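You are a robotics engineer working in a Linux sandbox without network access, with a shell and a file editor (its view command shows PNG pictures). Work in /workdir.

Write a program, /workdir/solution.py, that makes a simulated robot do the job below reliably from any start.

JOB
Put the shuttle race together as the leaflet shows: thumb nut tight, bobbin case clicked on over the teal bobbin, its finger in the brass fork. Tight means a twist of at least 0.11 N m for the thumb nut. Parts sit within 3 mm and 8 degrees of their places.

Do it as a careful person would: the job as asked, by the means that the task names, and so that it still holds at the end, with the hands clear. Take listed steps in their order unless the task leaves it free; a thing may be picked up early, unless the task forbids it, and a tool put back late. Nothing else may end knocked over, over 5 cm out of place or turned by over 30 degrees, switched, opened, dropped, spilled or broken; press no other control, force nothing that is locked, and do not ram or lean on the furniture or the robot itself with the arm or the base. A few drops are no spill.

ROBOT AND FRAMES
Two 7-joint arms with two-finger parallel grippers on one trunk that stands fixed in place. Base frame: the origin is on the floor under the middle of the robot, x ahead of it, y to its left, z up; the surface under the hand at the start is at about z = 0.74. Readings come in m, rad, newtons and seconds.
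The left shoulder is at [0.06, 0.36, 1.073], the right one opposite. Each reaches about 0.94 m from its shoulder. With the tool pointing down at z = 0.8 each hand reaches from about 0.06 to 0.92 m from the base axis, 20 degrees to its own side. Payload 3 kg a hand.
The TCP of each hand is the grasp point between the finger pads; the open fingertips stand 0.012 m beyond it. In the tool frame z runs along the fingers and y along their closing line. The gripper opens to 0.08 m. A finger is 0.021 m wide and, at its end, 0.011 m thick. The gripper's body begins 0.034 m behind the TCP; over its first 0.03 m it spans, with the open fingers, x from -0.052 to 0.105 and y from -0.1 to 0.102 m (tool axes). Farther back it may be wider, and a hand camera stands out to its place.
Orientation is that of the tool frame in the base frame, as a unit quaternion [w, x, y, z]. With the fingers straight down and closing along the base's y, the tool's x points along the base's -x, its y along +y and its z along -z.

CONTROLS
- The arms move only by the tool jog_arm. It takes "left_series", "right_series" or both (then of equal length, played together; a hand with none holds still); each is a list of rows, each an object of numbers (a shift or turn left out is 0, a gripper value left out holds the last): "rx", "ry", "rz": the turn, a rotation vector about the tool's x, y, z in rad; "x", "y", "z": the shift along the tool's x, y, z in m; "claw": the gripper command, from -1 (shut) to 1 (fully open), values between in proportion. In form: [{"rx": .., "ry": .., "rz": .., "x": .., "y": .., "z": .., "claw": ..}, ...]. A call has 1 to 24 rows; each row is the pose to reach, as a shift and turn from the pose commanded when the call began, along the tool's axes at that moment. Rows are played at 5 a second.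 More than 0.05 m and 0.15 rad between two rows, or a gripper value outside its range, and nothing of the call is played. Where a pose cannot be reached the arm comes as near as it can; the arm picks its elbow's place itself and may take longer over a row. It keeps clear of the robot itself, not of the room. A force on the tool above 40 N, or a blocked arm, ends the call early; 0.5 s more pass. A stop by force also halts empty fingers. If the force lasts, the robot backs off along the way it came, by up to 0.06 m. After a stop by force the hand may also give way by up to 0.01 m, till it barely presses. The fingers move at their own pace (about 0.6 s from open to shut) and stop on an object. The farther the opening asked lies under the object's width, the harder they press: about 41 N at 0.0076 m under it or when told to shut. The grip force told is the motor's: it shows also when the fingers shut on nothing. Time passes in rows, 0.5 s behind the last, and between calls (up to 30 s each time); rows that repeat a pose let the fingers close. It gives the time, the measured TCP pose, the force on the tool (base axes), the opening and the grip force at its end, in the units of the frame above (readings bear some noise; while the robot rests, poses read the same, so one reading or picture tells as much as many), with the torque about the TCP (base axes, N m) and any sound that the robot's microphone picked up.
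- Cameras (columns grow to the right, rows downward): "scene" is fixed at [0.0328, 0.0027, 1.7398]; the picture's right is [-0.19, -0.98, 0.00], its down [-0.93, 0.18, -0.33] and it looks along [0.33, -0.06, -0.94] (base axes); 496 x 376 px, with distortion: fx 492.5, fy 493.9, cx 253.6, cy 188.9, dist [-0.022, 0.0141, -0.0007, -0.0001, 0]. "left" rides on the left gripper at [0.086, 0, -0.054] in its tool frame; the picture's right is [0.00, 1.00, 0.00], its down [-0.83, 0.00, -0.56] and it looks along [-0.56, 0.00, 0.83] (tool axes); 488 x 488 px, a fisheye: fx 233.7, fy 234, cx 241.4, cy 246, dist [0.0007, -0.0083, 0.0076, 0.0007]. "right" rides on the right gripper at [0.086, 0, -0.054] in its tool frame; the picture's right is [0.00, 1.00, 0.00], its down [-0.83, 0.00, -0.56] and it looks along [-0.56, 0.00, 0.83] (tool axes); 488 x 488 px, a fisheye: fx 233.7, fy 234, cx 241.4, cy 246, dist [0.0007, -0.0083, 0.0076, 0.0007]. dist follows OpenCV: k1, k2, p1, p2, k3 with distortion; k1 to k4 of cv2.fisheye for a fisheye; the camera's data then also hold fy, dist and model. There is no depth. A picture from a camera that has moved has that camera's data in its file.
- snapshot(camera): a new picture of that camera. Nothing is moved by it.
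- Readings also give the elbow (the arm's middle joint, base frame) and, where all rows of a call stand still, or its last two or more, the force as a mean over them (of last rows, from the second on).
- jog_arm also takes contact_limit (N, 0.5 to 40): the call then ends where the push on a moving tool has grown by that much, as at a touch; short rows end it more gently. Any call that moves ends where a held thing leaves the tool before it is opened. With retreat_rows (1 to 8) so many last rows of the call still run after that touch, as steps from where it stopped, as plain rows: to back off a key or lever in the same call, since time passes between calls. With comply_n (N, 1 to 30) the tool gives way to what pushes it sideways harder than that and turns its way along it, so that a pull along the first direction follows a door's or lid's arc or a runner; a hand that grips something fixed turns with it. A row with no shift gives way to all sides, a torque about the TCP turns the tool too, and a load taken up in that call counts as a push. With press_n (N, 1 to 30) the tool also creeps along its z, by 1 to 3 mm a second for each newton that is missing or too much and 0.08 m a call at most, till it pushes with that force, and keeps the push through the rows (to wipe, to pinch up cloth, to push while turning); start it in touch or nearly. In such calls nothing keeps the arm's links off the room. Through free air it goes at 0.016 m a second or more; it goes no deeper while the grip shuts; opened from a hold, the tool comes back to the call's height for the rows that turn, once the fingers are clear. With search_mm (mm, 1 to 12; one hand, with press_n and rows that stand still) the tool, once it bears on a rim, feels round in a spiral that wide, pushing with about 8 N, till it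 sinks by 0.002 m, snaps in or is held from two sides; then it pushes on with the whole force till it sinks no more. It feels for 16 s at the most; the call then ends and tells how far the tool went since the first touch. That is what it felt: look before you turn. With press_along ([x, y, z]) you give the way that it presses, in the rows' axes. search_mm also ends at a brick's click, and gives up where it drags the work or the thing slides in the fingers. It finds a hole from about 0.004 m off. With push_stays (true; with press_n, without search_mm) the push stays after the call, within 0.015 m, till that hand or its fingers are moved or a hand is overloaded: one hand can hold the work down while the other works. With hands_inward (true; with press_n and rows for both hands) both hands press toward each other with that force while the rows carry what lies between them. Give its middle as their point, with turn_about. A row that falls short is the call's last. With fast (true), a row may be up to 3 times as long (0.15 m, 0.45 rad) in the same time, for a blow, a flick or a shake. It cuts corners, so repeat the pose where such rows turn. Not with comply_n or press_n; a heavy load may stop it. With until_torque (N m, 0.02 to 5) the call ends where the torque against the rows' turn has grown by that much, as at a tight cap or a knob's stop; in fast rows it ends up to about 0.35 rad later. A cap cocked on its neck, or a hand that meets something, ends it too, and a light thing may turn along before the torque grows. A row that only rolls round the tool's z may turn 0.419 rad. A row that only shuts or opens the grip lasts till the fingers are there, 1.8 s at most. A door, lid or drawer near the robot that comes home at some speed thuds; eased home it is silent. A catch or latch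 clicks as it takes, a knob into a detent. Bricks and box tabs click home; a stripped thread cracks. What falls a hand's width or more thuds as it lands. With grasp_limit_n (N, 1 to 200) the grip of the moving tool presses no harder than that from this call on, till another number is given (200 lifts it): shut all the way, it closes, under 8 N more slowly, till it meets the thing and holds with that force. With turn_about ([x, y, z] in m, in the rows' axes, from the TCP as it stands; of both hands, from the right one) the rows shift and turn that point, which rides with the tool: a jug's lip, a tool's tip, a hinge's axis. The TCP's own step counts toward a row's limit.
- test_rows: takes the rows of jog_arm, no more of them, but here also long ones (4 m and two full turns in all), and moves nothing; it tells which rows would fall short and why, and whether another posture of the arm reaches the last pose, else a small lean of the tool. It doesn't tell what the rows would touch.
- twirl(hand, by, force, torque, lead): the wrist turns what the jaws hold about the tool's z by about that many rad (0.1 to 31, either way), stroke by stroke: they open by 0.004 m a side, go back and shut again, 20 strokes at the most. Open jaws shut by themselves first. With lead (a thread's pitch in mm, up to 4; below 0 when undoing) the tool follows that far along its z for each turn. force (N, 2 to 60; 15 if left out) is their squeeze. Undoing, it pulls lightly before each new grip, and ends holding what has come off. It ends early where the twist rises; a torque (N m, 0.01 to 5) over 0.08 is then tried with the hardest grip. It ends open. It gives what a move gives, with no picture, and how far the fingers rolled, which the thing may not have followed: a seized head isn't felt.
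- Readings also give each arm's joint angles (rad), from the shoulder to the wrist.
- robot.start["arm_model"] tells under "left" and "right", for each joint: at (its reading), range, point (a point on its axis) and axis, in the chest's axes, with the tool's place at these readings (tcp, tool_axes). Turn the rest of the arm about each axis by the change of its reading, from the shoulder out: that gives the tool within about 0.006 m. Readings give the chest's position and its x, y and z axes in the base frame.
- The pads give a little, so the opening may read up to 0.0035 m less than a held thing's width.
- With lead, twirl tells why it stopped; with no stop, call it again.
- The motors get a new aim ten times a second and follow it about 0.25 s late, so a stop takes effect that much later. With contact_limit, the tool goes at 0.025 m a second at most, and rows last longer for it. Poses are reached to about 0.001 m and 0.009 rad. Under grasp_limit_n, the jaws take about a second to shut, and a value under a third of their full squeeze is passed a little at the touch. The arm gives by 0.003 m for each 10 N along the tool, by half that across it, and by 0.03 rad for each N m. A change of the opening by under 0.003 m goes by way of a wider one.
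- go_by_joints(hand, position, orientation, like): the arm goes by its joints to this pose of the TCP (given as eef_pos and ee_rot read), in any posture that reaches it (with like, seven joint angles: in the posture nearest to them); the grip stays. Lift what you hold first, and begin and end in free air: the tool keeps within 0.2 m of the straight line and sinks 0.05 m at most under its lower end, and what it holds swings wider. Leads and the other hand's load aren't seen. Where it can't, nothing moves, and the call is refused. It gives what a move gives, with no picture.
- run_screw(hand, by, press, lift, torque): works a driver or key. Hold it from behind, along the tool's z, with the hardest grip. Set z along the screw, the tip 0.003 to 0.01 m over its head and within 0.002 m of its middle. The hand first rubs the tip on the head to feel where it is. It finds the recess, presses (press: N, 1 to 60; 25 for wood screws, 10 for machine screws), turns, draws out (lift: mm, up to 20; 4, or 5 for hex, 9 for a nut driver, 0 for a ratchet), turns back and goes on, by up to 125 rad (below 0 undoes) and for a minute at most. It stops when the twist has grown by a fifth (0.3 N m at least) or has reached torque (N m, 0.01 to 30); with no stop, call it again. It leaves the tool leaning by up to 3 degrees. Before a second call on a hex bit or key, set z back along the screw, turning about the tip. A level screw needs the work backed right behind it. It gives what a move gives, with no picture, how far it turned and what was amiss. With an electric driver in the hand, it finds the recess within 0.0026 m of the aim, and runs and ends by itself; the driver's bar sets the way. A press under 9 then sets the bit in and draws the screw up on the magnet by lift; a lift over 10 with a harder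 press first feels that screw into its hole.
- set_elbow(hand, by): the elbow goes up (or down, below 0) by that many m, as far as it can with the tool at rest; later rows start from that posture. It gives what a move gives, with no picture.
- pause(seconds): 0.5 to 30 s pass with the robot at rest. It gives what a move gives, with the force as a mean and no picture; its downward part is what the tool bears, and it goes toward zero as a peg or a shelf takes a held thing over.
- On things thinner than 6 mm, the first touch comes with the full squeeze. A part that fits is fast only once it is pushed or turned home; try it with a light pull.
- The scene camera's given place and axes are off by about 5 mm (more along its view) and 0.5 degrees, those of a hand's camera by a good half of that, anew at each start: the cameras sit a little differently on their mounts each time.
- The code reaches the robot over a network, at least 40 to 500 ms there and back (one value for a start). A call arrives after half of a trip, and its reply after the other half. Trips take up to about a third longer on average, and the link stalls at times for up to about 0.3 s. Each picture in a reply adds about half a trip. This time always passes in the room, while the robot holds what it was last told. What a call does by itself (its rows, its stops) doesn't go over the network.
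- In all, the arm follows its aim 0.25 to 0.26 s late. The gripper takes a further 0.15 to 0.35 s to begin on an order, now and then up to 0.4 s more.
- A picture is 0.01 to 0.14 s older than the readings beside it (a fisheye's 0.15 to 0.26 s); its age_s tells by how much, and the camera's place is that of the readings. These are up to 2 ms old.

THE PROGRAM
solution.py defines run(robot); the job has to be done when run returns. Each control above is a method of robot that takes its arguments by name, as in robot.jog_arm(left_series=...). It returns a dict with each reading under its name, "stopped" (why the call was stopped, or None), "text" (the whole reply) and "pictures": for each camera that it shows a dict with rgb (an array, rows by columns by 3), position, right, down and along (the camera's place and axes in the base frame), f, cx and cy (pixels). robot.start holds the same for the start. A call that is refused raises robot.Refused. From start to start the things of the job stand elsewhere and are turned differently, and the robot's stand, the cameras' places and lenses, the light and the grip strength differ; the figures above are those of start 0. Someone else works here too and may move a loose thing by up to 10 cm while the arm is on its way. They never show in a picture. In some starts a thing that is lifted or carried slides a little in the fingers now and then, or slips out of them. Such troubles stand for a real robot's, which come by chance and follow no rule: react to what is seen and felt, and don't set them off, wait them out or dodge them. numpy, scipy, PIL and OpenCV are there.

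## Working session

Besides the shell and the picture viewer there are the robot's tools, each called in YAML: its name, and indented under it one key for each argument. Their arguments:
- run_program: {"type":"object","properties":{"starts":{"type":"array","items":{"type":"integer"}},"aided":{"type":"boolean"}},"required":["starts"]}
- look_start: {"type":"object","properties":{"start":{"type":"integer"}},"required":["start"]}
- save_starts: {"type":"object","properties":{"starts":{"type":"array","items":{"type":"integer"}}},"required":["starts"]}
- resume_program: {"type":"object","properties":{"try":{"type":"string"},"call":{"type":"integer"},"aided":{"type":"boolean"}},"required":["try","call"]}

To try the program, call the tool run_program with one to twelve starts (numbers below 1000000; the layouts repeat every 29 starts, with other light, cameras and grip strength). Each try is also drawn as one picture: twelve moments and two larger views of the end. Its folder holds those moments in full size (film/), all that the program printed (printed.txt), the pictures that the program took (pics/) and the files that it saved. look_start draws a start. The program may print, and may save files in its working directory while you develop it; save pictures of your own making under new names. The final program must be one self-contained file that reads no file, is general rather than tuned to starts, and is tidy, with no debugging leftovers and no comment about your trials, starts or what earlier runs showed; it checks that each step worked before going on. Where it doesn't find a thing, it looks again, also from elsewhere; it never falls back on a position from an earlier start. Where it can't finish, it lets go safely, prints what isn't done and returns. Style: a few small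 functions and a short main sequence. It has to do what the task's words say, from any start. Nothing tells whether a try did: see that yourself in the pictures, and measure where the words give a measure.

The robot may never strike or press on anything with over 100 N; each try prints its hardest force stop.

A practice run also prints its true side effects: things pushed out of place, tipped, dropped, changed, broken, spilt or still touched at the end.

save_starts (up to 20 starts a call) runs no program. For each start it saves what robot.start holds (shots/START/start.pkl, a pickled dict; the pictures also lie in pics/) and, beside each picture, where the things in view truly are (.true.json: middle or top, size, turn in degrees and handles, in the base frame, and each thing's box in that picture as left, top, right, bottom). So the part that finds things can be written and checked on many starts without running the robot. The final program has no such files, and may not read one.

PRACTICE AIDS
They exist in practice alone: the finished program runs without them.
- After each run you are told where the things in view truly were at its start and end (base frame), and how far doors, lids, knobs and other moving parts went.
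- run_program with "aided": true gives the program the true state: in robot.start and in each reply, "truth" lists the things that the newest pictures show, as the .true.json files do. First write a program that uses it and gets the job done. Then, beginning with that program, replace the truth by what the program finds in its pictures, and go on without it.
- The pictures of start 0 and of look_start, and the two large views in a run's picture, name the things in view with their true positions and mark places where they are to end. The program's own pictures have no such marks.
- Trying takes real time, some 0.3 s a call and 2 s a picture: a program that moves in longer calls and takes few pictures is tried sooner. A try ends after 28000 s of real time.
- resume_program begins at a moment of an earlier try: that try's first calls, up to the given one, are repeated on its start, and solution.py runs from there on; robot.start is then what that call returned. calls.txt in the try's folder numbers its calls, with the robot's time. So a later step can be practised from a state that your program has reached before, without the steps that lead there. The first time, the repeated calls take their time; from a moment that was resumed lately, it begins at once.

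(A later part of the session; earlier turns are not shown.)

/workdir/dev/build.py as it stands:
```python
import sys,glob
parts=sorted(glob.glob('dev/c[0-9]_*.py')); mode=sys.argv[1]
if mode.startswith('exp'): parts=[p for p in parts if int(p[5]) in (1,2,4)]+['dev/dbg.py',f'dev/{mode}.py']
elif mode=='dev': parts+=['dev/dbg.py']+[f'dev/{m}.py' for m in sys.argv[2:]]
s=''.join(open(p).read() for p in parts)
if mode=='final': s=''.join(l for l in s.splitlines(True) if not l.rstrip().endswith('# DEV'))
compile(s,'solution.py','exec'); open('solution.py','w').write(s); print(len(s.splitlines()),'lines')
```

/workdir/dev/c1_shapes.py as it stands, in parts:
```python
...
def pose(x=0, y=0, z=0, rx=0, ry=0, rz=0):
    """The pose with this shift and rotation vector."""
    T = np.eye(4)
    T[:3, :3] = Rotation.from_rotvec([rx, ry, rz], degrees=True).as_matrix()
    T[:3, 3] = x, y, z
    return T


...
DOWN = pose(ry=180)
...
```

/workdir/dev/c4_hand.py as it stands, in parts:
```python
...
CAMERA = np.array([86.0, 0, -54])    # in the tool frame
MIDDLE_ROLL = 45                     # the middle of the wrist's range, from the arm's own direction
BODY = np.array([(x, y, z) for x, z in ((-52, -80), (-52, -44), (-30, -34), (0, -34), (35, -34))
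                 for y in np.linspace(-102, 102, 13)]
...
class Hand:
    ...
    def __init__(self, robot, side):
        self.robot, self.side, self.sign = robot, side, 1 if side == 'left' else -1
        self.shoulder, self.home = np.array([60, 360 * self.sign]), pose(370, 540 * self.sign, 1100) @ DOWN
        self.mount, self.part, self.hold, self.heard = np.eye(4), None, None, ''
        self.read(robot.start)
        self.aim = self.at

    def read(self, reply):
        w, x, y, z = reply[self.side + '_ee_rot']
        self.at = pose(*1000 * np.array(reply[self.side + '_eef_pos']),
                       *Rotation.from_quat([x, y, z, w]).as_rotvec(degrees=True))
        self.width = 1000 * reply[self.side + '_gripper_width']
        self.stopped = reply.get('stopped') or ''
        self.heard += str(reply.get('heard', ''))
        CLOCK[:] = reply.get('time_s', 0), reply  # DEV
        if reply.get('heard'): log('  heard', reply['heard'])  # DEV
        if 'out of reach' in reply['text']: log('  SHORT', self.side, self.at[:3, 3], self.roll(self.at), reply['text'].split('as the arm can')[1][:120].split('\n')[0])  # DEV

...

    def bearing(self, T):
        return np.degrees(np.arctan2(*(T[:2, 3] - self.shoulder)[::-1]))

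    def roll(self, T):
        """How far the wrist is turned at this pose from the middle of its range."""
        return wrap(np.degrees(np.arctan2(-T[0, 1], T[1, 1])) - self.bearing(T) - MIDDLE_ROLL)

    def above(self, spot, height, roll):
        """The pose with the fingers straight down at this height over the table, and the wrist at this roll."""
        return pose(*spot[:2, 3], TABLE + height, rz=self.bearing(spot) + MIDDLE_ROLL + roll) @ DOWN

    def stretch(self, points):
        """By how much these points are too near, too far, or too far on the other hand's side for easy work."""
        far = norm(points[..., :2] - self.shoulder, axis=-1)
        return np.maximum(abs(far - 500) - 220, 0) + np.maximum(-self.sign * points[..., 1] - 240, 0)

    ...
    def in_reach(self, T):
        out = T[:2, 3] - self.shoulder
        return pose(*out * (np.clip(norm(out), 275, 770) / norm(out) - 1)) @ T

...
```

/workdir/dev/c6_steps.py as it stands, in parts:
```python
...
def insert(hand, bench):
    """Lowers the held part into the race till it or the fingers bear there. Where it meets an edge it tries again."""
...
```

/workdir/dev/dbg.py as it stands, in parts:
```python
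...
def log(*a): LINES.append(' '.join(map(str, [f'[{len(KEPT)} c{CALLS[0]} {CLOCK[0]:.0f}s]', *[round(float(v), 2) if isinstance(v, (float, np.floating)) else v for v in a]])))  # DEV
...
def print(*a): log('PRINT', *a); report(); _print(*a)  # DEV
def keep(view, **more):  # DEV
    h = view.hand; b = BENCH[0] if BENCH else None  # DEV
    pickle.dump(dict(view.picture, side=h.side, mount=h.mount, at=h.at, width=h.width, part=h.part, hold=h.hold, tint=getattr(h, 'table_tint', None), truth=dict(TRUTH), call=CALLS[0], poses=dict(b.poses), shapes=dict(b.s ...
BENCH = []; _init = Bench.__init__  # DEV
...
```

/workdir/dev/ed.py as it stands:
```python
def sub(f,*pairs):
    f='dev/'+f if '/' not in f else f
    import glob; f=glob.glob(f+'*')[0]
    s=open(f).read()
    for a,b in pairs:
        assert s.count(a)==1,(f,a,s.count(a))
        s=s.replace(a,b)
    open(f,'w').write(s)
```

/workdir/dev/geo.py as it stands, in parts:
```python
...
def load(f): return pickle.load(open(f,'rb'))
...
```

run_program:
  starts: [4,12,14,21,28,93,2,100]
  aided: true

```text
start 4: the program ran to its end; ended at 7 s after 3 calls; force stops 3, the hardest at 50 N; side effects: none; picture: runs/043_start4/film.png
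truly, at the start (base frame, m): shuttle race middle [0.468, 0.323, 0.761], turned 174.0 degrees; shuttle hook middle [0.395, -0.196, 0.749], turned -32.0 degrees; teal bobbin middle [0.421, 0.135, 0.746], turned 168.0 degrees; race ring middle [0.524, 0.004, 0.759], turned 166.0 degrees; thumb nut middle [0.507, 0.135, 0.748], turned 0.0 degrees; bobbin case middle [0.592, 0.092, 0.749], turned -14.0 degrees; shuttle parts tray middle [0.44, -0.04, 0.747], turned -92.0 degrees; leaflet middle [0.766, 0.082, 0.873], turned -81.0 degrees; yellow t-shirt middle [0.706, 0.499, 0.777]; green long-sleeved top middle [0.703, -0.303, 0.769]
truly, at the end (base frame, m): shuttle race middle [0.468, 0.323, 0.761], turned 174.0 degrees; shuttle hook middle [0.395, -0.196, 0.749], turned -32.0 degrees; teal bobbin middle [0.421, 0.135, 0.746], turned 168.0 degrees; race ring middle [0.524, 0.004, 0.759], turned 166.0 degrees; thumb nut middle [0.507, 0.135, 0.748], turned 0.0 degrees; bobbin case middle [0.592, 0.092, 0.749], turned -14.0 degrees; yellow t-shirt middle [0.706, 0.499, 0.777]
Gave up: the race is not to be seen. Not fitted: hook, bobbin, ring, nut, case.

start 12: the program ran to its end; ended at 353 s after 201 calls; force stops 0; side effects: none; picture: runs/043_start12/film.png
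truly, at the start (base frame, m): shuttle race middle [0.632, 0.18, 0.761], turned 46.0 degrees; shuttle hook middle [0.705, -0.28, 0.749], turned -151.0 degrees; teal bobbin middle [0.493, 0.031, 0.746], turned 96.0 degrees; race ring middle [0.77, -0.013, 0.746], turned 92.0 degrees; thumb nut middle [0.516, -0.164, 0.748], turned -161.0 degrees; bobbin case middle [0.608, -0.293, 0.749], turned 98.0 degrees; shuttle parts tray middle [0.664, -0.088, 0.747], turned -67.0 degrees; green long-sleeved top middle [0.853, -0.353, 0.769]; yellow t-shirt middle [0.856, 0.45, 0.777]
truly, at the end (base frame, m): shuttle race middle [0.632, 0.18, 0.761], turned 46.0 degrees; shuttle hook middle [0.63, 0.182, 0.771], turned 45.0 degrees; teal bobbin middle [0.632, 0.179, 0.77], turned 110.0 degrees; race ring middle [0.77, -0.013, 0.746], turned 92.0 degrees; thumb nut middle [0.516, -0.164, 0.748], turned -161.0 degrees; bobbin case middle [0.608, -0.293, 0.749], turned 98.0 degrees; shuttle parts tray middle [0.664, -0.088, 0.747], turned -67.0 degrees; leaflet middle [0.923, 0.09, 0.873], turned -89.0 degrees; yellow t-shirt middle [0.856, 0.45, 0.777]; green long-sleeved top middle [0.853, -0.353, 0.769]
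truly, parts that move: mailer front wall turns from 90 (shut) to 0 (open) degrees: 0 at the start, 0 to 0 on the way, 0 at the end
Looking again: the hand did not get where it was sent.
Looking again: the hand did not get where it was sent.
Looking again: the hand did not get where it was sent.
Looking again: the hand did not get where it was sent.
Looking again: the hand did not get where it was sent.
Looking again: the hand did not get where it was sent.
Looking again: the hand did not get where it was sent.
Looking again: the hand did not get where it was sent.
Looking again: the hand did not get where it was sent.
Looking again: the hand did not get where it was sent.
Looking again: the hand did not get where it was sent.
Looking again: the hand did not get where it was sent.
Looking again: the hand did not get where it was sent.
Looking again: the hand did not get where it was sent.
Looking again: the hand did not get where it was sent.
Looking again: the hand did not get where it was sent.
Looking again: the hand did not get where it was sent.
Looking again: the hand did not get where it was sent.
Looking again: the hand did not get where it was sent.
Looking again: the hand did not get where it was sent.
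Gave up: the ring would not go on. Not fitted: ring, nut, case.

start 14: the program ran to its end; ended at 7 s after 3 calls; force stops 3, the hardest at 61 N; side effects: none; picture: runs/043_start14/film.png
truly, at the start (base frame, m): shuttle race middle [0.375, 0.329, 0.761], turned 95.0 degrees; shuttle hook middle [0.412, -0.094, 0.755], turned -143.0 degrees; teal bobbin middle [0.309, 0.238, 0.746], turned 66.0 degrees; race ring middle [0.348, 0.197, 0.746], turned -4.0 degrees; thumb nut middle [0.507, -0.187, 0.748], turned 143.0 degrees; bobbin case middle [0.286, -0.047, 0.749], turned -164.0 degrees; leaflet middle [0.664, 0.124, 0.873], turned -83.0 degrees; shuttle parts tray middle [0.425, -0.06, 0.747], turned -90.0 degrees; yellow t-shirt middle [0.656, 0.499, 0.777]; green long-sleeved top middle [0.653, -0.303, 0.769]
truly, at the end (base frame, m): shuttle race middle [0.375, 0.329, 0.761], turned 95.0 degrees; shuttle hook middle [0.412, -0.094, 0.755], turned -143.0 degrees; teal bobbin middle [0.309, 0.238, 0.746], turned 66.0 degrees; race ring middle [0.348, 0.197, 0.746], turned -4.0 degrees; thumb nut middle [0.507, -0.187, 0.748], turned 143.0 degrees; bobbin case middle [0.286, -0.047, 0.749], turned -164.0 degrees; yellow t-shirt middle [0.656, 0.499, 0.777]
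Gave up: the race is not to be seen. Not fitted: hook, bobbin, ring, nut, case.

start 21: the program ran to its end; ended at 488 s after 291 calls; force stops 0; side effects: none; picture: runs/043_start21/film.png
truly, at the start (base frame, m): shuttle race middle [0.572, 0.211, 0.761], turned -148.0 degrees; shuttle hook middle [0.709, -0.095, 0.749], turned -34.0 degrees; teal bobbin middle [0.594, -0.255, 0.752], turned -96.0 degrees; race ring middle [0.528, -0.152, 0.752], turned -34.0 degrees; thumb nut middle [0.613, -0.032, 0.748], turned -136.0 degrees; bobbin case middle [0.511, -0.331, 0.749], turned 119.0 degrees; shuttle parts tray middle [0.575, -0.16, 0.747], turned -90.0 degrees; leaflet middle [0.873, -0.033, 0.873], turned -91.0 degrees; yellow t-shirt middle [0.806, 0.399, 0.777]; green long-sleeved top middle [0.803, -0.403, 0.769]
truly, at the end (base frame, m): shuttle race middle [0.572, 0.211, 0.761], turned -148.0 degrees; shuttle hook middle [0.574, 0.208, 0.771], turned -146.0 degrees; teal bobbin middle [0.572, 0.211, 0.77], turned -54.0 degrees; race ring middle [0.528, -0.152, 0.752], turned -34.0 degrees; thumb nut middle [0.613, -0.032, 0.748], turned -136.0 degrees; bobbin case middle [0.511, -0.331, 0.749], turned 119.0 degrees; shuttle parts tray middle [0.575, -0.16, 0.747], turned -90.0 degrees; leaflet middle [0.873, -0.033, 0.873], turned -91.0 degrees; green long-sleeved top middle [0.803, -0.403, 0.769]
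Looking again: the hand did not get where it was sent.
Looking again: the hand did not get where it was sent.
Looking again: the hand did not get where it was sent.
Looking again: the hand did not get where it was sent.
Looking again: the hand did not get where it was sent.
Looking again: the hand did not get where it was sent.
Looking again: the hand did not get where it was sent.
Looking again: the hand did not get where it was sent.
Looking again: the hand did not get where it was sent.
Looking again: the hand did not get where it was sent.
Looking again: the hand did not get where it was sent.
Looking again: the hand did not get where it was sent.
Looking again: the hand did not get where it was sent.
Looking again: the hand did not get where it was sent.
Looking again: the hand did not get where it was sent.
Looking again: the hand did not get where it was sent.
Looking again: the hand did not get where it was sent.
Looking again: the hand did not get where it was sent.
Looking again: the hand did not get where it was sent.
Looking again: the hand did not get where it was sent.
Gave up: the ring would not go on. Not fitted: ring, nut, case.

start 28: the program ran to its end; ended at 7 s after 3 calls; force stops 3, the hardest at 50 N; side effects: none; picture: runs/043_start28/film.png
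truly, at the start (base frame, m): shuttle race middle [0.471, 0.304, 0.761], turned 179.0 degrees; shuttle hook middle [0.5, 0.1, 0.749], turned 177.0 degrees; teal bobbin middle [0.402, 0.21, 0.746], turned 91.0 degrees; race ring middle [0.342, 0.021, 0.757], turned 57.0 degrees; thumb nut middle [0.346, 0.139, 0.748], turned 64.0 degrees; bobbin case middle [0.36, -0.143, 0.755], turned -38.0 degrees; leaflet middle [0.709, 0.088, 0.873], turned -92.0 degrees; shuttle parts tray middle [0.425, -0.06, 0.747], turned -90.0 degrees; yellow t-shirt middle [0.656, 0.499, 0.777]
truly, at the end (base frame, m): shuttle race middle [0.471, 0.304, 0.761], turned 179.0 degrees; shuttle hook middle [0.5, 0.1, 0.749], turned 177.0 degrees; teal bobbin middle [0.402, 0.21, 0.746], turned 91.0 degrees; race ring middle [0.342, 0.021, 0.757], turned 57.0 degrees; thumb nut middle [0.346, 0.139, 0.748], turned 64.0 degrees; bobbin case middle [0.36, -0.143, 0.755], turned -38.0 degrees; yellow t-shirt middle [0.656, 0.499, 0.777]
Gave up: the race is not to be seen. Not fitted: hook, bobbin, ring, nut, case.

start 93: the program ran to its end; ended at 648 s after 385 calls; force stops 0; side effects: none; picture: runs/043_start93/film.png
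truly, at the start (base frame, m): shuttle race middle [0.406, 0.001, 0.761], turned -71.0 degrees; shuttle hook middle [0.465, -0.435, 0.749], turned -26.0 degrees; teal bobbin middle [0.59, -0.042, 0.746], turned -72.0 degrees; race ring middle [0.533, -0.245, 0.76], turned -46.0 degrees; thumb nut middle [0.497, -0.07, 0.748], turned -176.0 degrees; bobbin case middle [0.495, -0.112, 0.75], turned -5.0 degrees; yellow t-shirt middle [0.706, 0.299, 0.777]; shuttle parts tray middle [0.475, -0.26, 0.747], turned -90.0 degrees; leaflet middle [0.756, -0.115, 0.873], turned -92.0 degrees; green long-sleeved top middle [0.703, -0.503, 0.769]
truly, at the end (base frame, m): shuttle race middle [0.407, -0.001, 0.761], turned -72.0 degrees; shuttle hook middle [0.41, 0.001, 0.771], turned -72.0 degrees; teal bobbin middle [0.406, 0.0, 0.77], turned -54.0 degrees; race ring middle [0.407, -0.001, 0.774], turned -72.0 degrees; thumb nut middle [0.418, -0.036, 0.781], turned 172.0 degrees; bobbin case middle [0.412, 0.002, 0.773], turned -73.0 degrees; shuttle parts tray middle [0.475, -0.26, 0.747], turned -90.0 degrees; leaflet middle [0.756, -0.115, 0.873], turned -92.0 degrees; yellow t-shirt middle [0.706, 0.299, 0.777]
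The shuttle race is together.

start 2: the program ran to its end; ended at 356 s after 260 calls; force stops 0; side effects: none; picture: runs/043_start2/film.png
truly, at the start (base frame, m): shuttle race middle [0.481, 0.012, 0.761], turned 160.0 degrees; shuttle hook middle [0.629, 0.013, 0.749], turned -20.0 degrees; teal bobbin middle [0.65, -0.106, 0.746], turned 116.0 degrees; race ring middle [0.468, 0.131, 0.746], turned -88.0 degrees; thumb nut middle [0.534, 0.12, 0.748], turned 28.0 degrees; bobbin case middle [0.516, -0.344, 0.749], turned 176.0 degrees; shuttle parts tray middle [0.48, -0.204, 0.747], turned -89.0 degrees; yellow t-shirt middle [0.756, 0.35, 0.777]; leaflet middle [0.806, -0.072, 0.873], turned -92.0 degrees; green long-sleeved top middle [0.753, -0.453, 0.769]
truly, at the end (base frame, m): shuttle race middle [0.481, 0.012, 0.761], turned 160.0 degrees; shuttle hook middle [0.629, 0.013, 0.749], turned -20.0 degrees; teal bobbin middle [0.65, -0.106, 0.746], turned 116.0 degrees; race ring middle [0.468, 0.131, 0.746], turned -88.0 degrees; thumb nut middle [0.534, 0.12, 0.748], turned 28.0 degrees; bobbin case middle [0.516, -0.344, 0.749], turned 176.0 degrees; leaflet middle [0.806, -0.072, 0.873], turned -92.0 degrees; shuttle parts tray middle [0.48, -0.204, 0.747], turned -89.0 degrees; yellow t-shirt middle [0.756, 0.35, 0.777]
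Looking again: the hand did not get where it was sent.
Looking again: the hand did not get where it was sent.
Looking again: the hand did not get where it was sent.
Looking again: the hand did not get where it was sent.
Looking again: the hand did not get where it was sent.
Looking again: the hand did not get where it was sent.
Looking again: the hand did not get where it was sent.
Looking again: the hand did not get where it was sent.
Looking again: the hand did not get where it was sent.
Looking again: the hand did not get where it was sent.
Looking again: the hand did not get where it was sent.
Looking again: the hand did not get where it was sent.
Looking again: the hand did not get where it was sent.
Looking again: the hand did not get where it was sent.
Looking again: the hand did not get where it was sent.
Looking again: the hand did not get where it was sent.
Looking again: the hand did not get where it was sent.
Looking again: the hand did not get where it was sent.
Looking again: the hand did not get where it was sent.
Looking again: the hand did not get where it was sent.
Gave up: the hook would not go on. Not fitted: hook, bobbin, ring, nut, case.

start 100: the program ran to its end; ended at 595 s after 337 calls; force stops 0; side effects: none; picture: runs/043_start100/film.png
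truly, at the start (base frame, m): shuttle race middle [0.574, 0.116, 0.761], turned -81.0 degrees; shuttle hook middle [0.352, -0.352, 0.749], turned 121.0 degrees; teal bobbin middle [0.549, -0.307, 0.752], turned -119.0 degrees; race ring middle [0.348, -0.075, 0.746], turned -8.0 degrees; thumb nut middle [0.611, -0.288, 0.748], turned 179.0 degrees; bobbin case middle [0.464, -0.26, 0.755], turned -131.0 degrees; shuttle parts tray middle [0.475, -0.21, 0.747], turned -90.0 degrees; green long-sleeved top middle [0.703, -0.453, 0.769]; leaflet middle [0.745, -0.079, 0.873], turned -90.0 degrees
truly, at the end (base frame, m): shuttle race middle [0.541, 0.158, 0.761], turned -82.0 degrees; shuttle hook middle [0.545, 0.159, 0.771], turned -79.0 degrees; race ring middle [0.541, 0.158, 0.774], turned -82.0 degrees; thumb nut middle [0.546, 0.121, 0.781], turned -162.0 degrees; bobbin case middle [0.547, 0.159, 0.773], turned -83.0 degrees; yellow t-shirt middle [0.706, 0.349, 0.777]; leaflet middle [0.745, -0.079, 0.873], turned -90.0 degrees; shuttle parts tray middle [0.475, -0.21, 0.747], turned -90.0 degrees
Looking again: the hand did not get where it was sent.
The shuttle race is together.
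```

```bash
cd /workdir && for s in 4 14 28; do cut -c1-250 runs/043_start$s/log.txt | head -4; head -5 runs/043_start$s/calls.txt | cut -c1-400; done; for s in 12 21 2 100; do echo == $s; grep -B3 -m3 'SHORT' runs/043_start$s/log.txt | cut -c1-250; grep 'SHORT' runs/043_start$s/log.txt | tail -2 | cut -c1-250; done
```

```text
[0 c1 4s]   jog stopped in row 17 (right hand): the force on the tool passed its limit at 40 N (the readings are from after th [-16.    55.6    7.5   -0.34  -0.11  -0.57] {}
[0 c2 6s]   jog stopped in row 3 (right hand): the force on the tool passed its limit at 50 N (the readings are from after the [-13.2   52.8   10.7    1.72   0.46  -1.6 ] {}
[0 c3 7s]   jog stopped in row 3 (right hand): the force on the tool passed its limit at 42 N (the readings are from after the [-11.2   52.2   12.     2.06   0.69  -2.18] {}
[0 c3 7s] PRINT Gave up: the race is not to be seen. Not fitted: hook, bobbin, ring, nut, case.
1 4.1 s jog_arm
2 5.7 s jog_arm
3 7.2 s jog_arm
[0 c1 4s]   jog stopped in row 19 (right hand): the force on the tool passed its limit at 61 N (the readings are from after th [-19.4   53.3    9.8    1.37   0.57  -1.6 ] {}
[0 c2 6s]   jog stopped in row 3 (right hand): the force on the tool passed its limit at 52 N (the readings are from after the [-15.9   50.6   10.1    2.98   1.26  -2.87] {}
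[0 c3 7s]   jog stopped in row 3 (right hand): the force on the tool passed its limit at 45 N (the readings are from after the [-14.8   49.3    9.3    3.9    1.38  -3.09] {}
[0 c3 7s] PRINT Gave up: the race is not to be seen. Not fitted: hook, bobbin, ring, nut, case.
1 4.4 s jog_arm
2 5.5 s jog_arm
3 6.7 s jog_arm
[0 c1 4s]   jog stopped in row 19 (right hand): the force on the tool passed its limit at 40 N (the readings are from after th [-9.1  55.1   4.4  -0.11  0.23 -0.23] {}
[0 c2 6s]   jog stopped in row 3 (right hand): the force on the tool passed its limit at 44 N (the readings are from after the [-6.9  52.4   6.9   1.83  0.34 -0.92] {}
[0 c3 7s]   jog stopped in row 3 (right hand): the force on the tool passed its limit at 50 N (the readings are from after the [-5.9  50.9   7.6   2.75  0.34 -1.15] {}
[0 c3 7s] PRINT Gave up: the race is not to be seen. Not fitted: hook, bobbin, ring, nut, case.
1 4.5 s jog_arm
2 5.8 s jog_arm
3 7.0 s jog_arm
== 12
[35 c159 296s] located bobbin [ 1.5  1.2  1.2 -0.   4.9  0. ]
[35 c159 296s] sits bobbin [0.66 0.15 1.51 0.05 4.9 ] ('true', array([-0.7, -0.7, 24. , 64. ]), 0)
[35 c159 296s] sits bobbin [0.66 0.15 1.51 0.05 4.9 ] ('true', array([-0.7, -0.7, 24. , 64. ]), 0)
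[35 c160 301s]   SHORT left [702.7  52.6 811.8] 105.64 : row 14 (row 14: joint 7 at its end (1 is at the shoulder); short by 0.009 m and 0.105 rad)
[35 c161 303s]   jog  [-28.2  -17.82  -0.8   -0.06  -0.22  22.29] {}
[35 c161 303s] PRINT Looking again: the hand did not get where it was sent.
[35 c163 306s]   SHORT left [702.8  51.4 841.9] 105.72 : row 2 (row 2: joint 7 at its end (1 is at the shoulder); short by 0.01 m and 0.122 rad)
[35 c165 308s]   jog  [-27.49 -17.08 -30.9    0.11  -0.03  22.14] {}
[35 c165 308s] PRINT Looking again: the hand did not get where it was sent.
[35 c166 309s]   SHORT left [703.   51.7 841.9] 105.85 : row 2 (row 2: joint 7 at its end (1 is at the shoulder); short by 0.011 m and 0.122 rad)
[35 c198 349s]   SHORT left [703.   51.7 841.9] 105.85 : row 2 (row 2: joint 7 at its end (1 is at the shoulder); short by 0.01 m and 0.122 rad)
[35 c200 351s]   SHORT left [703.   51.6 841.9] 105.85 : row 2 (row 2: joint 7 at its end (1 is at the shoulder); short by 0.011 m and 0.122 rad)
== 21
[51 c249 435s] located bobbin [ 0.1  0.3 -0.3 -0.   0.   0. ]
[51 c249 435s] sits bobbin [ 0.49 -0.53  0.    0.3   0.  ] ('true', array([ 0.,  0., 24., 94.]), 0)
[51 c249 435s] sits bobbin [ 0.49 -0.53  0.    0.3   0.  ] ('true', array([ 0.,  0., 24., 94.]), 0)
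[51 c250 439s]   SHORT left [588.  -64.6 809.8] -1.84 : row 10 (row 10: joint 1, 2 at its end (1 is at the shoulder); short by 0.02 m and 0.035 rad)
[51 c252 442s]   jog  [ 5.78 87.83  0.3  -0.11  0.   -7.09] {}
[51 c252 442s] PRINT Looking again: the hand did not get where it was sent.
[51 c254 444s]   SHORT left [587.4 -64.8 841.3] -1.68 : row 2 (row 2: joint 1 at its end (1 is at the shoulder); short by 0.03 m and 0.035 rad)
[51 c255 445s]   jog  [  6.46  87.4  -30.3   -0.11   0.    -7.09] {}
[51 c255 445s] PRINT Looking again: the hand did not get where it was sent.
[51 c256 446s]   SHORT left [587.4 -64.8 841.3] -1.68 : row 2 (row 2: joint 1 at its end (1 is at the shoulder); short by 0.029 m and 0.035 rad)
[51 c288 484s]   SHORT left [587.4 -64.8 841.3] -1.68 : row 2 (row 2: joint 1 at its end (1 is at the shoulder); short by 0.029 m and 0.035 rad)
[51 c290 486s]   SHORT left [587.4 -64.8 841.3] -1.68 : row 2 (row 2: joint 1 at its end (1 is at the shoulder); short by 0.03 m and 0.035 rad)
== 2
[18 c66 119s] located hook [0.7 0.5 0.  1.3 0.  0. ]
[18 c66 119s] sits hook [-139.28  -47.95  -22.   -178.79    0.  ] ('true', array([-138.7,  -47.8,    0. , -180. ]), 0)
[18 c66 119s] grip left hook [  2.19   5.69  18.5  159.  ] 17.4 cost 1.68 0.21 roll 126.4
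[18 c67 124s]   SHORT left [632.2  16.9 811.1] 110.67 : row 9 (row 9: joint 2, 7 at its end (1 is at the shoulder); short by 0.003 m and 0.14 rad)
--
[20 c77 134s] located hook [0.5 0.5 0.  2.1 0.  0. ]
[20 c77 134s] sits hook [-139.05  -47.9   -22.   -178.03    0.  ] ('true', array([-138.7,  -47.8,    0. , -180. ]), 0)
[20 c77 134s] grip left hook [  2.19   5.69  18.5  159.  ] 17.4 cost 1.69 0.21 roll 127.17
[20 c78 137s]   SHORT left [622.8  15.8 811.8] 111.42 : row 2 (row 2: joint 7 at its end (1 is at the shoulder); short by 0.003 m and 0.07 rad)
--
[22 c87 146s] located hook [0.4 0.5 0.  2.  0.  0. ]
[22 c87 146s] sits hook [-138.95  -47.88  -22.   -178.06    0.  ] ('true', array([-138.7,  -47.8,    0. , -180. ]), 0)
[22 c87 146s] grip left hook [  2.19   5.69  18.5  159.  ] 17.4 cost 1.69 0.21 roll 127.15
[22 c88 149s]   SHORT left [624.2  17.4 812.4] 112.01 : row 2 (row 2: joint 7 at its end (1 is at the shoulder); short by 0.003 m and 0.07 rad)
[54 c248 342s]   SHORT left [623.8  17.8 811. ] 111.49 : row 2 (row 2: joint 7 at its end (1 is at the shoulder); short by 0.003 m and 0.07 rad)
[56 c258 354s]   SHORT left [623.5  17.4 812.2] 111.63 : row 2 (row 2: joint 7 at its end (1 is at the shoulder); short by 0.002 m and 0.07 rad)
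== 100
[22 c81 156s] located hook [-0.2 -0.3 -0.   1.7  0.   0. ]
[22 c81 156s] sits hook [ 470.36 -267.57  -22.   -156.76    0.  ] ('true', array([ 468.1, -271.2,    0. , -159. ]), 0)
[22 c81 156s] grip right hook [  0.    6.1  18.5 180. ] 17.4 cost 0.52 0.04 roll -103.52
[22 c82 162s]   SHORT right [ 349.9 -353.9  809.3] -103.34 : row 14 (row 14: joint 4 at its end (1 is at the shoulder); short by 0.026 m and 0.0 rad)
[22 c82 162s]   SHORT right [ 349.9 -353.9  809.3] -103.34 : row 14 (row 14: joint 4 at its end (1 is at the shoulder); short by 0.026 m and 0.0 rad)
```

View /workdir/runs/043_start4/film.png

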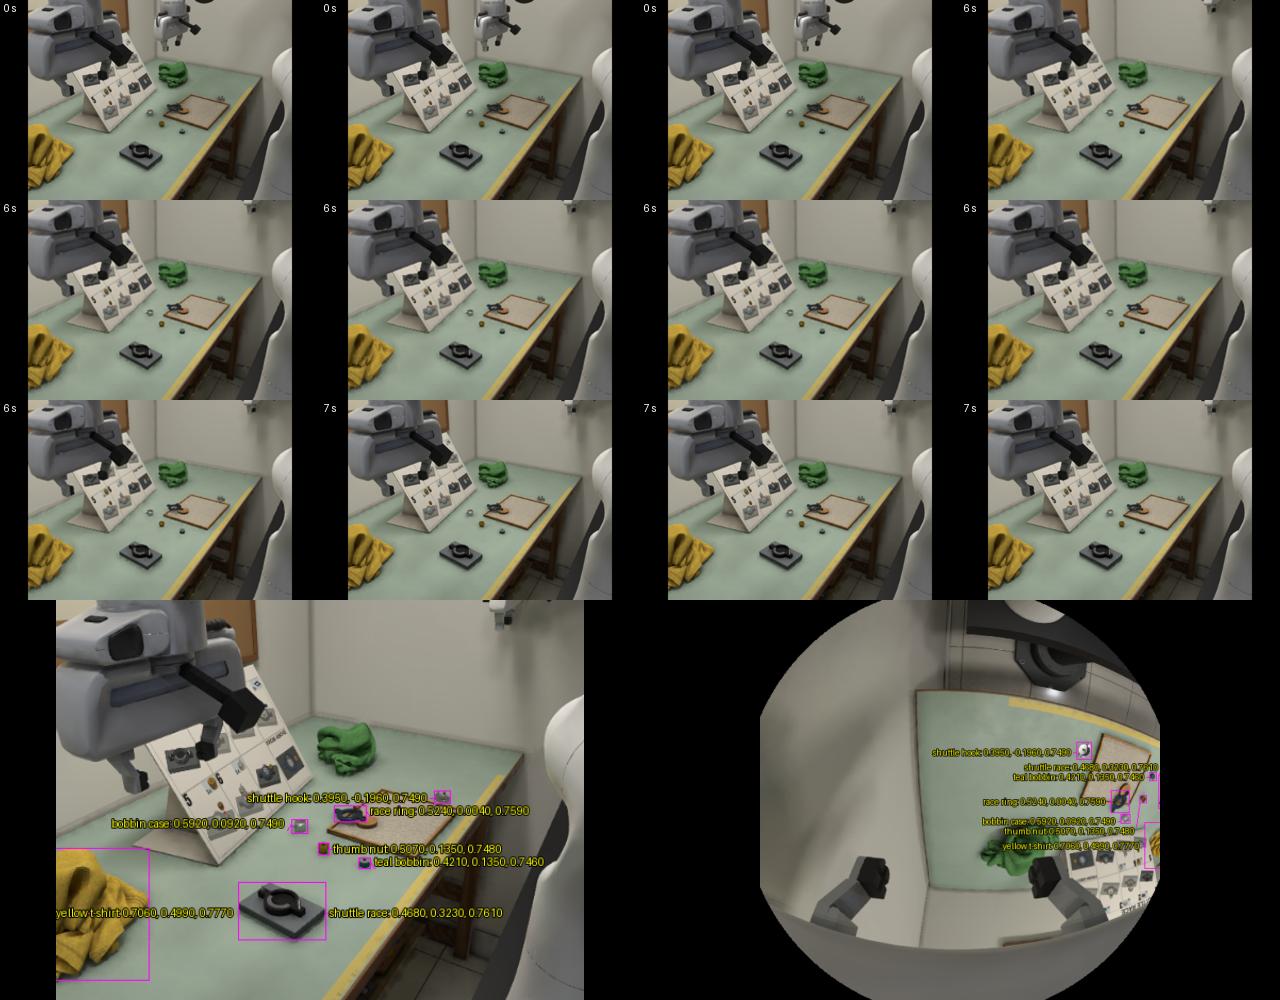

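```bash
cd /workdir && python3 -c "
import pickle,numpy as np
m=pickle.load(open('runs/042_start0/arm.pkl','rb'))
for s in m:
    print(s)
    v=m[s]
    if isinstance(v,dict):
        for k in v:
            if isinstance(v[k],list) and isinstance(v[k][0],dict):
                for j in v[k]: print('  ',j)
            else: print('  ',k,v[k])
    else: print(v)
"; cat dev/t17.py | head -30
```

```text
left
   at [0.05725, 0.02147, 0.06981, 2.03837, -0.00175, 1.08176, 0.12828]
   range [[-2.86234, 2.86234], [-1.72788, 1.72788], [-2.86234, 2.86234], [0.10472, 3.03687], [-2.86234, 2.86234], [-0.57596, 3.12414], [-3.64774, 2.07694]]
   point [[0.06, 0.36, 0.0], [0.06, 0.36, 0.0], [0.0668, 0.3596, 0.3159], [0.1486, 0.3491, 0.3142], [0.5233, 0.3011, 0.2066], [0.5233, 0.3011, 0.2066], [0.6106, 0.2899, 0.0996]]
   axis [[0.0, 0.0, -1.0], [0.0573, 0.9984, 0.0], [-0.0215, 0.0012, -0.9998], [0.1268, 0.9919, -0.0015], [-0.8756, 0.1126, 0.4698], [0.1276, 0.9918, 0.0], [0.0, 0.0, 1.0]]
   slides [False, False, False, False, False, False, False]
   tcp [0.6106, 0.2899, -0.0004]
   tool_axes [[-1.0, -0.0004, 0.0], [-0.0004, 1.0, 0.0], [0.0, 0.0, -1.0]]
right
   at [0.10577, -0.21136, 0.11851, 2.3637, 0.02967, 0.98803, 0.2049]
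   range [[-2.86234, 2.86234], [-1.72788, 1.72788], [-2.86234, 2.86234], [0.10472, 3.03687], [-2.86234, 2.86234], [-0.57596, 3.12414], [-3.64774, 2.07694]]
   point [[0.06, -0.36, 0.0], [0.06, -0.36, 0.0], [-0.0059, -0.367, 0.309], [0.0727, -0.3488, 0.3262], [0.4305, -0.2718, 0.1836], [0.4305, -0.2718, 0.1836], [0.5167, -0.2539, 0.0766]]
   axis [[0.0, 0.0, 1.0], [-0.1056, 0.9944, 0.0], [-0.2085, -0.0221, 0.9778], [-0.2198, 0.9752, -0.0248], [0.8174, 0.1702, -0.5504], [-0.2039, 0.979, -0.0001], [0.0, -0.0001, -1.0]]
   slides [False, False, False, False, False, False, False]
   tcp [0.5167, -0.2539, -0.0234]
   tool_axes [[-1.0, -0.0005, 0.0], [-0.0005, 1.0, -0.0001], [0.0, -0.0001, -1.0]]
from t import *
for s in range(29):
    tr={}
    for k in range(8): tr.update(load(f'data/{s}/survey{k}.pkl')['truth'])
    P={k:np.array(tr[NAME[k]]['centre'][:2])*1000 for k in NAME if k!='tray'}
    out=f'{s:2d} race {P["race"]} '
    for side,y in ('R',-360),('L',360):
        d={k:norm(p-[60,y]) for k,p in P.items()}; parts=[v for k,v in d.items() if k!='race']
        out+=f'| {side} race {d["race"]:.0f} parts {min(parts):.0f}..{max(parts):.0f} '
    print(out)
import pickle
S=pickle.load(open(glob.glob('shots/*/start.pkl')[0],'rb')); print(S['arm_model']['right']); print(S['right_joint angles'])
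```

```bash
cd /workdir && python3 - <<'EOF'
import sys; sys.path.insert(0,'dev')
from ed import sub
sub('c4',
("MIDDLE_ROLL = 45                     # the middle of the wrist's range, from the arm's own direction\n",""),
("pose(370, 540 * self.sign, 1100) @ DOWN\n","pose(370, 410 * self.sign, 1200) @ DOWN\n"),
("""    def bearing(self, T):
        return np.degrees(np.arctan2(*(T[:2, 3] - self.shoulder)[::-1]))
""","""    def bearing(self, T):
        \"\"\"The tool's heading at this place with the wrist in the middle of its range.\"\"\"
        return np.degrees(np.arctan2(*(T[:2, 3] - self.shoulder)[::-1])) - 45 * self.sign
"""),
(" - self.bearing(T) - MIDDLE_ROLL)"," - self.bearing(T))"),
("rz=self.bearing(spot) + MIDDLE_ROLL + roll)","rz=self.bearing(spot) + roll)"),
("np.maximum(abs(far - 500) - 220, 0) + np.maximum(-self.sign * points[..., 1] - 240, 0)","np.maximum(abs(far - 510) - 210, 0) + np.maximum(-self.sign * points[..., 1] - 200, 0)"),
("np.clip(norm(out), 275, 770)","np.clip(norm(out), 305, 770)"),
("log('  SHORT', self.side, self.at[:3, 3], self.roll(self.at),","log('  SHORT', self.side, self.at[:3, 3], self.roll(self.at), np.array(reply[self.side + '_joint angles']),"),
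)
sub('dbg',("truth=dict(TRUTH), call=CALLS[0],","truth=dict(TRUTH), call=CALLS[0], joints=CLOCK[1][h.side + '_joint angles'],"))
EOF
python3 dev/build.py dev
```

```text
1164 lines
```

run_program:
  starts: [4,12,14,21,28,2]
  aided: true

```text
start 4: the program ran to its end; ended at 718 s after 378 calls; force stops 0; side effects: none; picture: runs/044_start4/film.png
truly, at the start (base frame, m): shuttle race middle [0.468, 0.323, 0.761], turned 174.0 degrees; shuttle hook middle [0.395, -0.196, 0.749], turned -32.0 degrees; teal bobbin middle [0.421, 0.135, 0.746], turned 168.0 degrees; race ring middle [0.524, 0.004, 0.759], turned 166.0 degrees; thumb nut middle [0.507, 0.135, 0.748], turned 0.0 degrees; bobbin case middle [0.592, 0.092, 0.749], turned -14.0 degrees; shuttle parts tray middle [0.44, -0.04, 0.747], turned -92.0 degrees; leaflet middle [0.766, 0.082, 0.873], turned -81.0 degrees; yellow t-shirt middle [0.706, 0.499, 0.777]; green long-sleeved top middle [0.703, -0.303, 0.769]
truly, at the end (base frame, m): shuttle race middle [0.467, 0.323, 0.761], turned 174.0 degrees; shuttle hook middle [0.467, 0.32, 0.771], turned 173.0 degrees; race ring middle [0.467, 0.322, 0.774], turned 174.0 degrees; thumb nut middle [0.43, 0.327, 0.781], turned -12.0 degrees; bobbin case middle [0.466, 0.317, 0.773], turned 173.0 degrees; yellow t-shirt middle [0.706, 0.499, 0.777]; leaflet middle [0.766, 0.082, 0.873], turned -81.0 degrees; shuttle parts tray middle [0.44, -0.04, 0.747], turned -92.0 degrees
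Looking again: stopped in row 12 (left hand): the held thing left the tool; the commanded pose is now the measured one.
Looking again: stopped in row 8 (left hand): the held thing left the tool; the commanded pose is now the measured one.
The shuttle race is together.

start 12: the program ran to its end; ended at 895 s after 464 calls; force stops 0; side effects: none; picture: runs/044_start12/film.png
truly, at the start (base frame, m): shuttle race middle [0.632, 0.18, 0.761], turned 46.0 degrees; shuttle hook middle [0.705, -0.28, 0.749], turned -151.0 degrees; teal bobbin middle [0.493, 0.031, 0.746], turned 96.0 degrees; race ring middle [0.77, -0.013, 0.746], turned 92.0 degrees; thumb nut middle [0.516, -0.164, 0.748], turned -161.0 degrees; bobbin case middle [0.608, -0.293, 0.749], turned 98.0 degrees; shuttle parts tray middle [0.664, -0.088, 0.747], turned -67.0 degrees; green long-sleeved top middle [0.853, -0.353, 0.769]; yellow t-shirt middle [0.856, 0.45, 0.777]
truly, at the end (base frame, m): shuttle race middle [0.574, 0.175, 0.761], turned 45.0 degrees; shuttle hook middle [0.571, 0.177, 0.771], turned 45.0 degrees; teal bobbin middle [0.493, 0.031, 0.746], turned 96.0 degrees; race ring middle [0.77, -0.013, 0.746], turned 92.0 degrees; thumb nut middle [0.516, -0.164, 0.748], turned -161.0 degrees; bobbin case middle [0.608, -0.293, 0.749], turned 98.0 degrees
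truly, parts that move: mailer front wall turns from 90 (shut) to 0 (open) degrees: 0 at the start, 0 to 0 on the way, 0 at the end
Looking again: stopped in row 24 (right hand): the arm was blocked; the commanded pose is now the measured one.
Looking again: stopped in row 3 (right hand): the arm was blocked; the commanded pose is now the measured one.
Looking again: stopped in row 14 (right hand): the arm was blocked (forearm on something outside); the commanded pose is now the measured one.
Looking again: stopped in row 14 (right hand): the arm was blocked (forearm on something outside); the commanded pose is now the measured one.
Looking again: stopped in row 3 (right hand): the arm was blocked (forearm on something outside); the commanded pose is now the measured one.
Looking again: stopped in row 14 (right hand): the arm was blocked (forearm on something outside); the commanded pose is now the measured one.
Looking again: stopped in row 14 (right hand): the arm was blocked; the commanded pose is now the measured one.
Looking again: stopped in row 14 (right hand): the arm was blocked (forearm on something outside); the commanded pose is now the measured one.
Looking again: stopped in row 14 (right hand): the arm was blocked; the commanded pose is now the measured one.
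Looking again: stopped in row 14 (right hand): the arm was blocked; the commanded pose is now the measured one.
Looking again: stopped in row 10 (right hand): the arm was blocked; the commanded pose is now the measured one.
Looking again: stopped in row 3 (right hand): the arm was blocked; the commanded pose is now the measured one.
Looking again: stopped in row 14 (right hand): the arm was blocked (forearm on something outside); the commanded pose is now the measured one.
Looking again: stopped in row 14 (right hand): the arm was blocked; the commanded pose is now the measured one.
Looking again: stopped in row 3 (right hand): the arm was blocked (forearm on something outside); the commanded pose is now the measured one.
Looking again: stopped in row 13 (right hand): the arm was blocked (forearm on something outside); the commanded pose is now the measured one.
Looking again: stopped in row 14 (right hand): the arm was blocked; the commanded pose is now the measured one.
Looking again: stopped in row 14 (right hand): the arm was blocked (forearm on something outside); the commanded pose is now the measured one.
Looking again: stopped in row 14 (right hand): the arm was blocked; the commanded pose is now the measured one.
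Gave up: the hook would not go on. Not fitted: hook, bobbin, ring, nut, case.

start 14: the program ran to its end; ended at 969 s after 609 calls; force stops 0; side effects: none; picture: runs/044_start14/film.png
truly, at the start (base frame, m): shuttle race middle [0.375, 0.329, 0.761], turned 95.0 degrees; shuttle hook middle [0.412, -0.094, 0.755], turned -143.0 degrees; teal bobbin middle [0.309, 0.238, 0.746], turned 66.0 degrees; race ring middle [0.348, 0.197, 0.746], turned -4.0 degrees; thumb nut middle [0.507, -0.187, 0.748], turned 143.0 degrees; bobbin case middle [0.286, -0.047, 0.749], turned -164.0 degrees; leaflet middle [0.664, 0.124, 0.873], turned -83.0 degrees; shuttle parts tray middle [0.425, -0.06, 0.747], turned -90.0 degrees; yellow t-shirt middle [0.656, 0.499, 0.777]; green long-sleeved top middle [0.653, -0.303, 0.769]
truly, at the end (base frame, m): shuttle race middle [0.378, 0.331, 0.761], turned 92.0 degrees; shuttle hook middle [0.375, 0.331, 0.771], turned 93.0 degrees; race ring middle [0.377, 0.331, 0.774], turned 91.0 degrees; thumb nut middle [0.377, 0.368, 0.781], turned -177.0 degrees; bobbin case middle [0.372, 0.331, 0.773], turned 93.0 degrees; yellow t-shirt middle [0.656, 0.499, 0.777]; leaflet middle [0.679, 0.13, 0.873], turned -86.0 degrees; shuttle parts tray middle [0.425, -0.06, 0.747], turned -90.0 degrees
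Looking again: stopped in row 3 (left hand): the arm was blocked (arm near the robot's body); the commanded pose is now the measured one.
Looking again: the hand did not get where it was sent.
Looking again: the case does not go in.
The shuttle race is together.

start 21: the program ran to its end; ended at 788 s after 434 calls; force stops 0; side effects: none; picture: runs/044_start21/film.png
truly, at the start (base frame, m): shuttle race middle [0.572, 0.211, 0.761], turned -148.0 degrees; shuttle hook middle [0.709, -0.095, 0.749], turned -34.0 degrees; teal bobbin middle [0.594, -0.255, 0.752], turned -96.0 degrees; race ring middle [0.528, -0.152, 0.752], turned -34.0 degrees; thumb nut middle [0.613, -0.032, 0.748], turned -136.0 degrees; bobbin case middle [0.511, -0.331, 0.749], turned 119.0 degrees; shuttle parts tray middle [0.575, -0.16, 0.747], turned -90.0 degrees; leaflet middle [0.873, -0.033, 0.873], turned -91.0 degrees; yellow t-shirt middle [0.806, 0.399, 0.777]; green long-sleeved top middle [0.803, -0.403, 0.769]
truly, at the end (base frame, m): shuttle race middle [0.572, 0.211, 0.761], turned -149.0 degrees; shuttle hook middle [0.574, 0.208, 0.771], turned -150.0 degrees; race ring middle [0.572, 0.211, 0.774], turned -149.0 degrees; thumb nut middle [0.54, 0.192, 0.781], turned -134.0 degrees; bobbin case middle [0.576, 0.206, 0.773], turned -148.0 degrees; yellow t-shirt middle [0.806, 0.399, 0.777]; shuttle parts tray middle [0.575, -0.16, 0.747], turned -90.0 degrees; leaflet middle [0.873, -0.033, 0.873], turned -91.0 degrees
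Looking again: stopped in row 12 (right hand): the held thing left the tool; the commanded pose is now the measured one.
Looking again: a finger met something beside the case.
The shuttle race is together.

start 28: the program ran to its end; ended at 4183 s after 2038 calls; force stops 0; side effects: race nut on the floor; picture: runs/044_start28/film.png
truly, at the start (base frame, m): shuttle race middle [0.471, 0.304, 0.761], turned 179.0 degrees; shuttle hook middle [0.5, 0.1, 0.749], turned 177.0 degrees; teal bobbin middle [0.402, 0.21, 0.746], turned 91.0 degrees; race ring middle [0.342, 0.021, 0.757], turned 57.0 degrees; thumb nut middle [0.346, 0.139, 0.748], turned 64.0 degrees; bobbin case middle [0.36, -0.143, 0.755], turned -38.0 degrees; leaflet middle [0.709, 0.088, 0.873], turned -92.0 degrees; shuttle parts tray middle [0.425, -0.06, 0.747], turned -90.0 degrees; yellow t-shirt middle [0.656, 0.499, 0.777]
truly, at the end (base frame, m): shuttle race middle [0.471, 0.304, 0.761], turned 179.0 degrees; shuttle hook middle [0.471, 0.301, 0.771], turned 177.0 degrees; teal bobbin middle [0.471, 0.304, 0.77], turned 110.0 degrees; race ring middle [0.471, 0.304, 0.774], turned 178.0 degrees; bobbin case middle [0.36, -0.143, 0.755], turned -38.0 degrees; yellow t-shirt middle [0.656, 0.499, 0.777]; leaflet middle [0.712, 0.083, 0.873], turned -92.0 degrees
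Looking again: stopped in row 9 (left hand): the held thing left the tool; the commanded pose is now the measured one.
Looking again: the nut is not to be seen.
Looking again: the nut is not to be seen.
Looking again: the nut is not to be seen.
Looking again: the nut is not to be seen.
Looking again: the nut is not to be seen.
Looking again: the nut is not to be seen.
Looking again: the nut is not to be seen.
Looking again: the nut is no longer there.
Looking again: the nut is not to be seen.
Looking again: the nut is not to be seen.
Looking again: the nut is not to be seen.
Looking again: the nut is not to be seen.
Looking again: the nut is not to be seen.
Looking again: the nut did not come up.
Looking again: the nut is not to be seen.
Looking again: the nut is not to be seen.
Looking again: the nut is not to be seen.
Looking again: the nut is not to be seen.
Looking again: the nut is not to be seen.
Gave up: the nut would not go on. Not fitted: nut, case.

start 2: the program ran to its end; ended at 804 s after 478 calls; force stops 0; side effects: none; picture: runs/044_start2/film.png
truly, at the start (base frame, m): shuttle race middle [0.481, 0.012, 0.761], turned 160.0 degrees; shuttle hook middle [0.629, 0.013, 0.749], turned -20.0 degrees; teal bobbin middle [0.65, -0.106, 0.746], turned 116.0 degrees; race ring middle [0.468, 0.131, 0.746], turned -88.0 degrees; thumb nut middle [0.534, 0.12, 0.748], turned 28.0 degrees; bobbin case middle [0.516, -0.344, 0.749], turned 176.0 degrees; shuttle parts tray middle [0.48, -0.204, 0.747], turned -89.0 degrees; yellow t-shirt middle [0.756, 0.35, 0.777]; leaflet middle [0.806, -0.072, 0.873], turned -92.0 degrees; green long-sleeved top middle [0.753, -0.453, 0.769]
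truly, at the end (base frame, m): shuttle race middle [0.481, 0.011, 0.761], turned 161.0 degrees; shuttle hook middle [0.48, 0.008, 0.771], turned 160.0 degrees; race ring middle [0.481, 0.012, 0.774], turned 161.0 degrees; thumb nut middle [0.446, 0.024, 0.781], turned 10.0 degrees; bobbin case middle [0.48, 0.006, 0.773], turned 164.0 degrees; shuttle parts tray middle [0.48, -0.204, 0.747], turned -89.0 degrees; leaflet middle [0.806, -0.072, 0.873], turned -92.0 degrees; yellow t-shirt middle [0.756, 0.35, 0.777]
The shuttle race is together.
```

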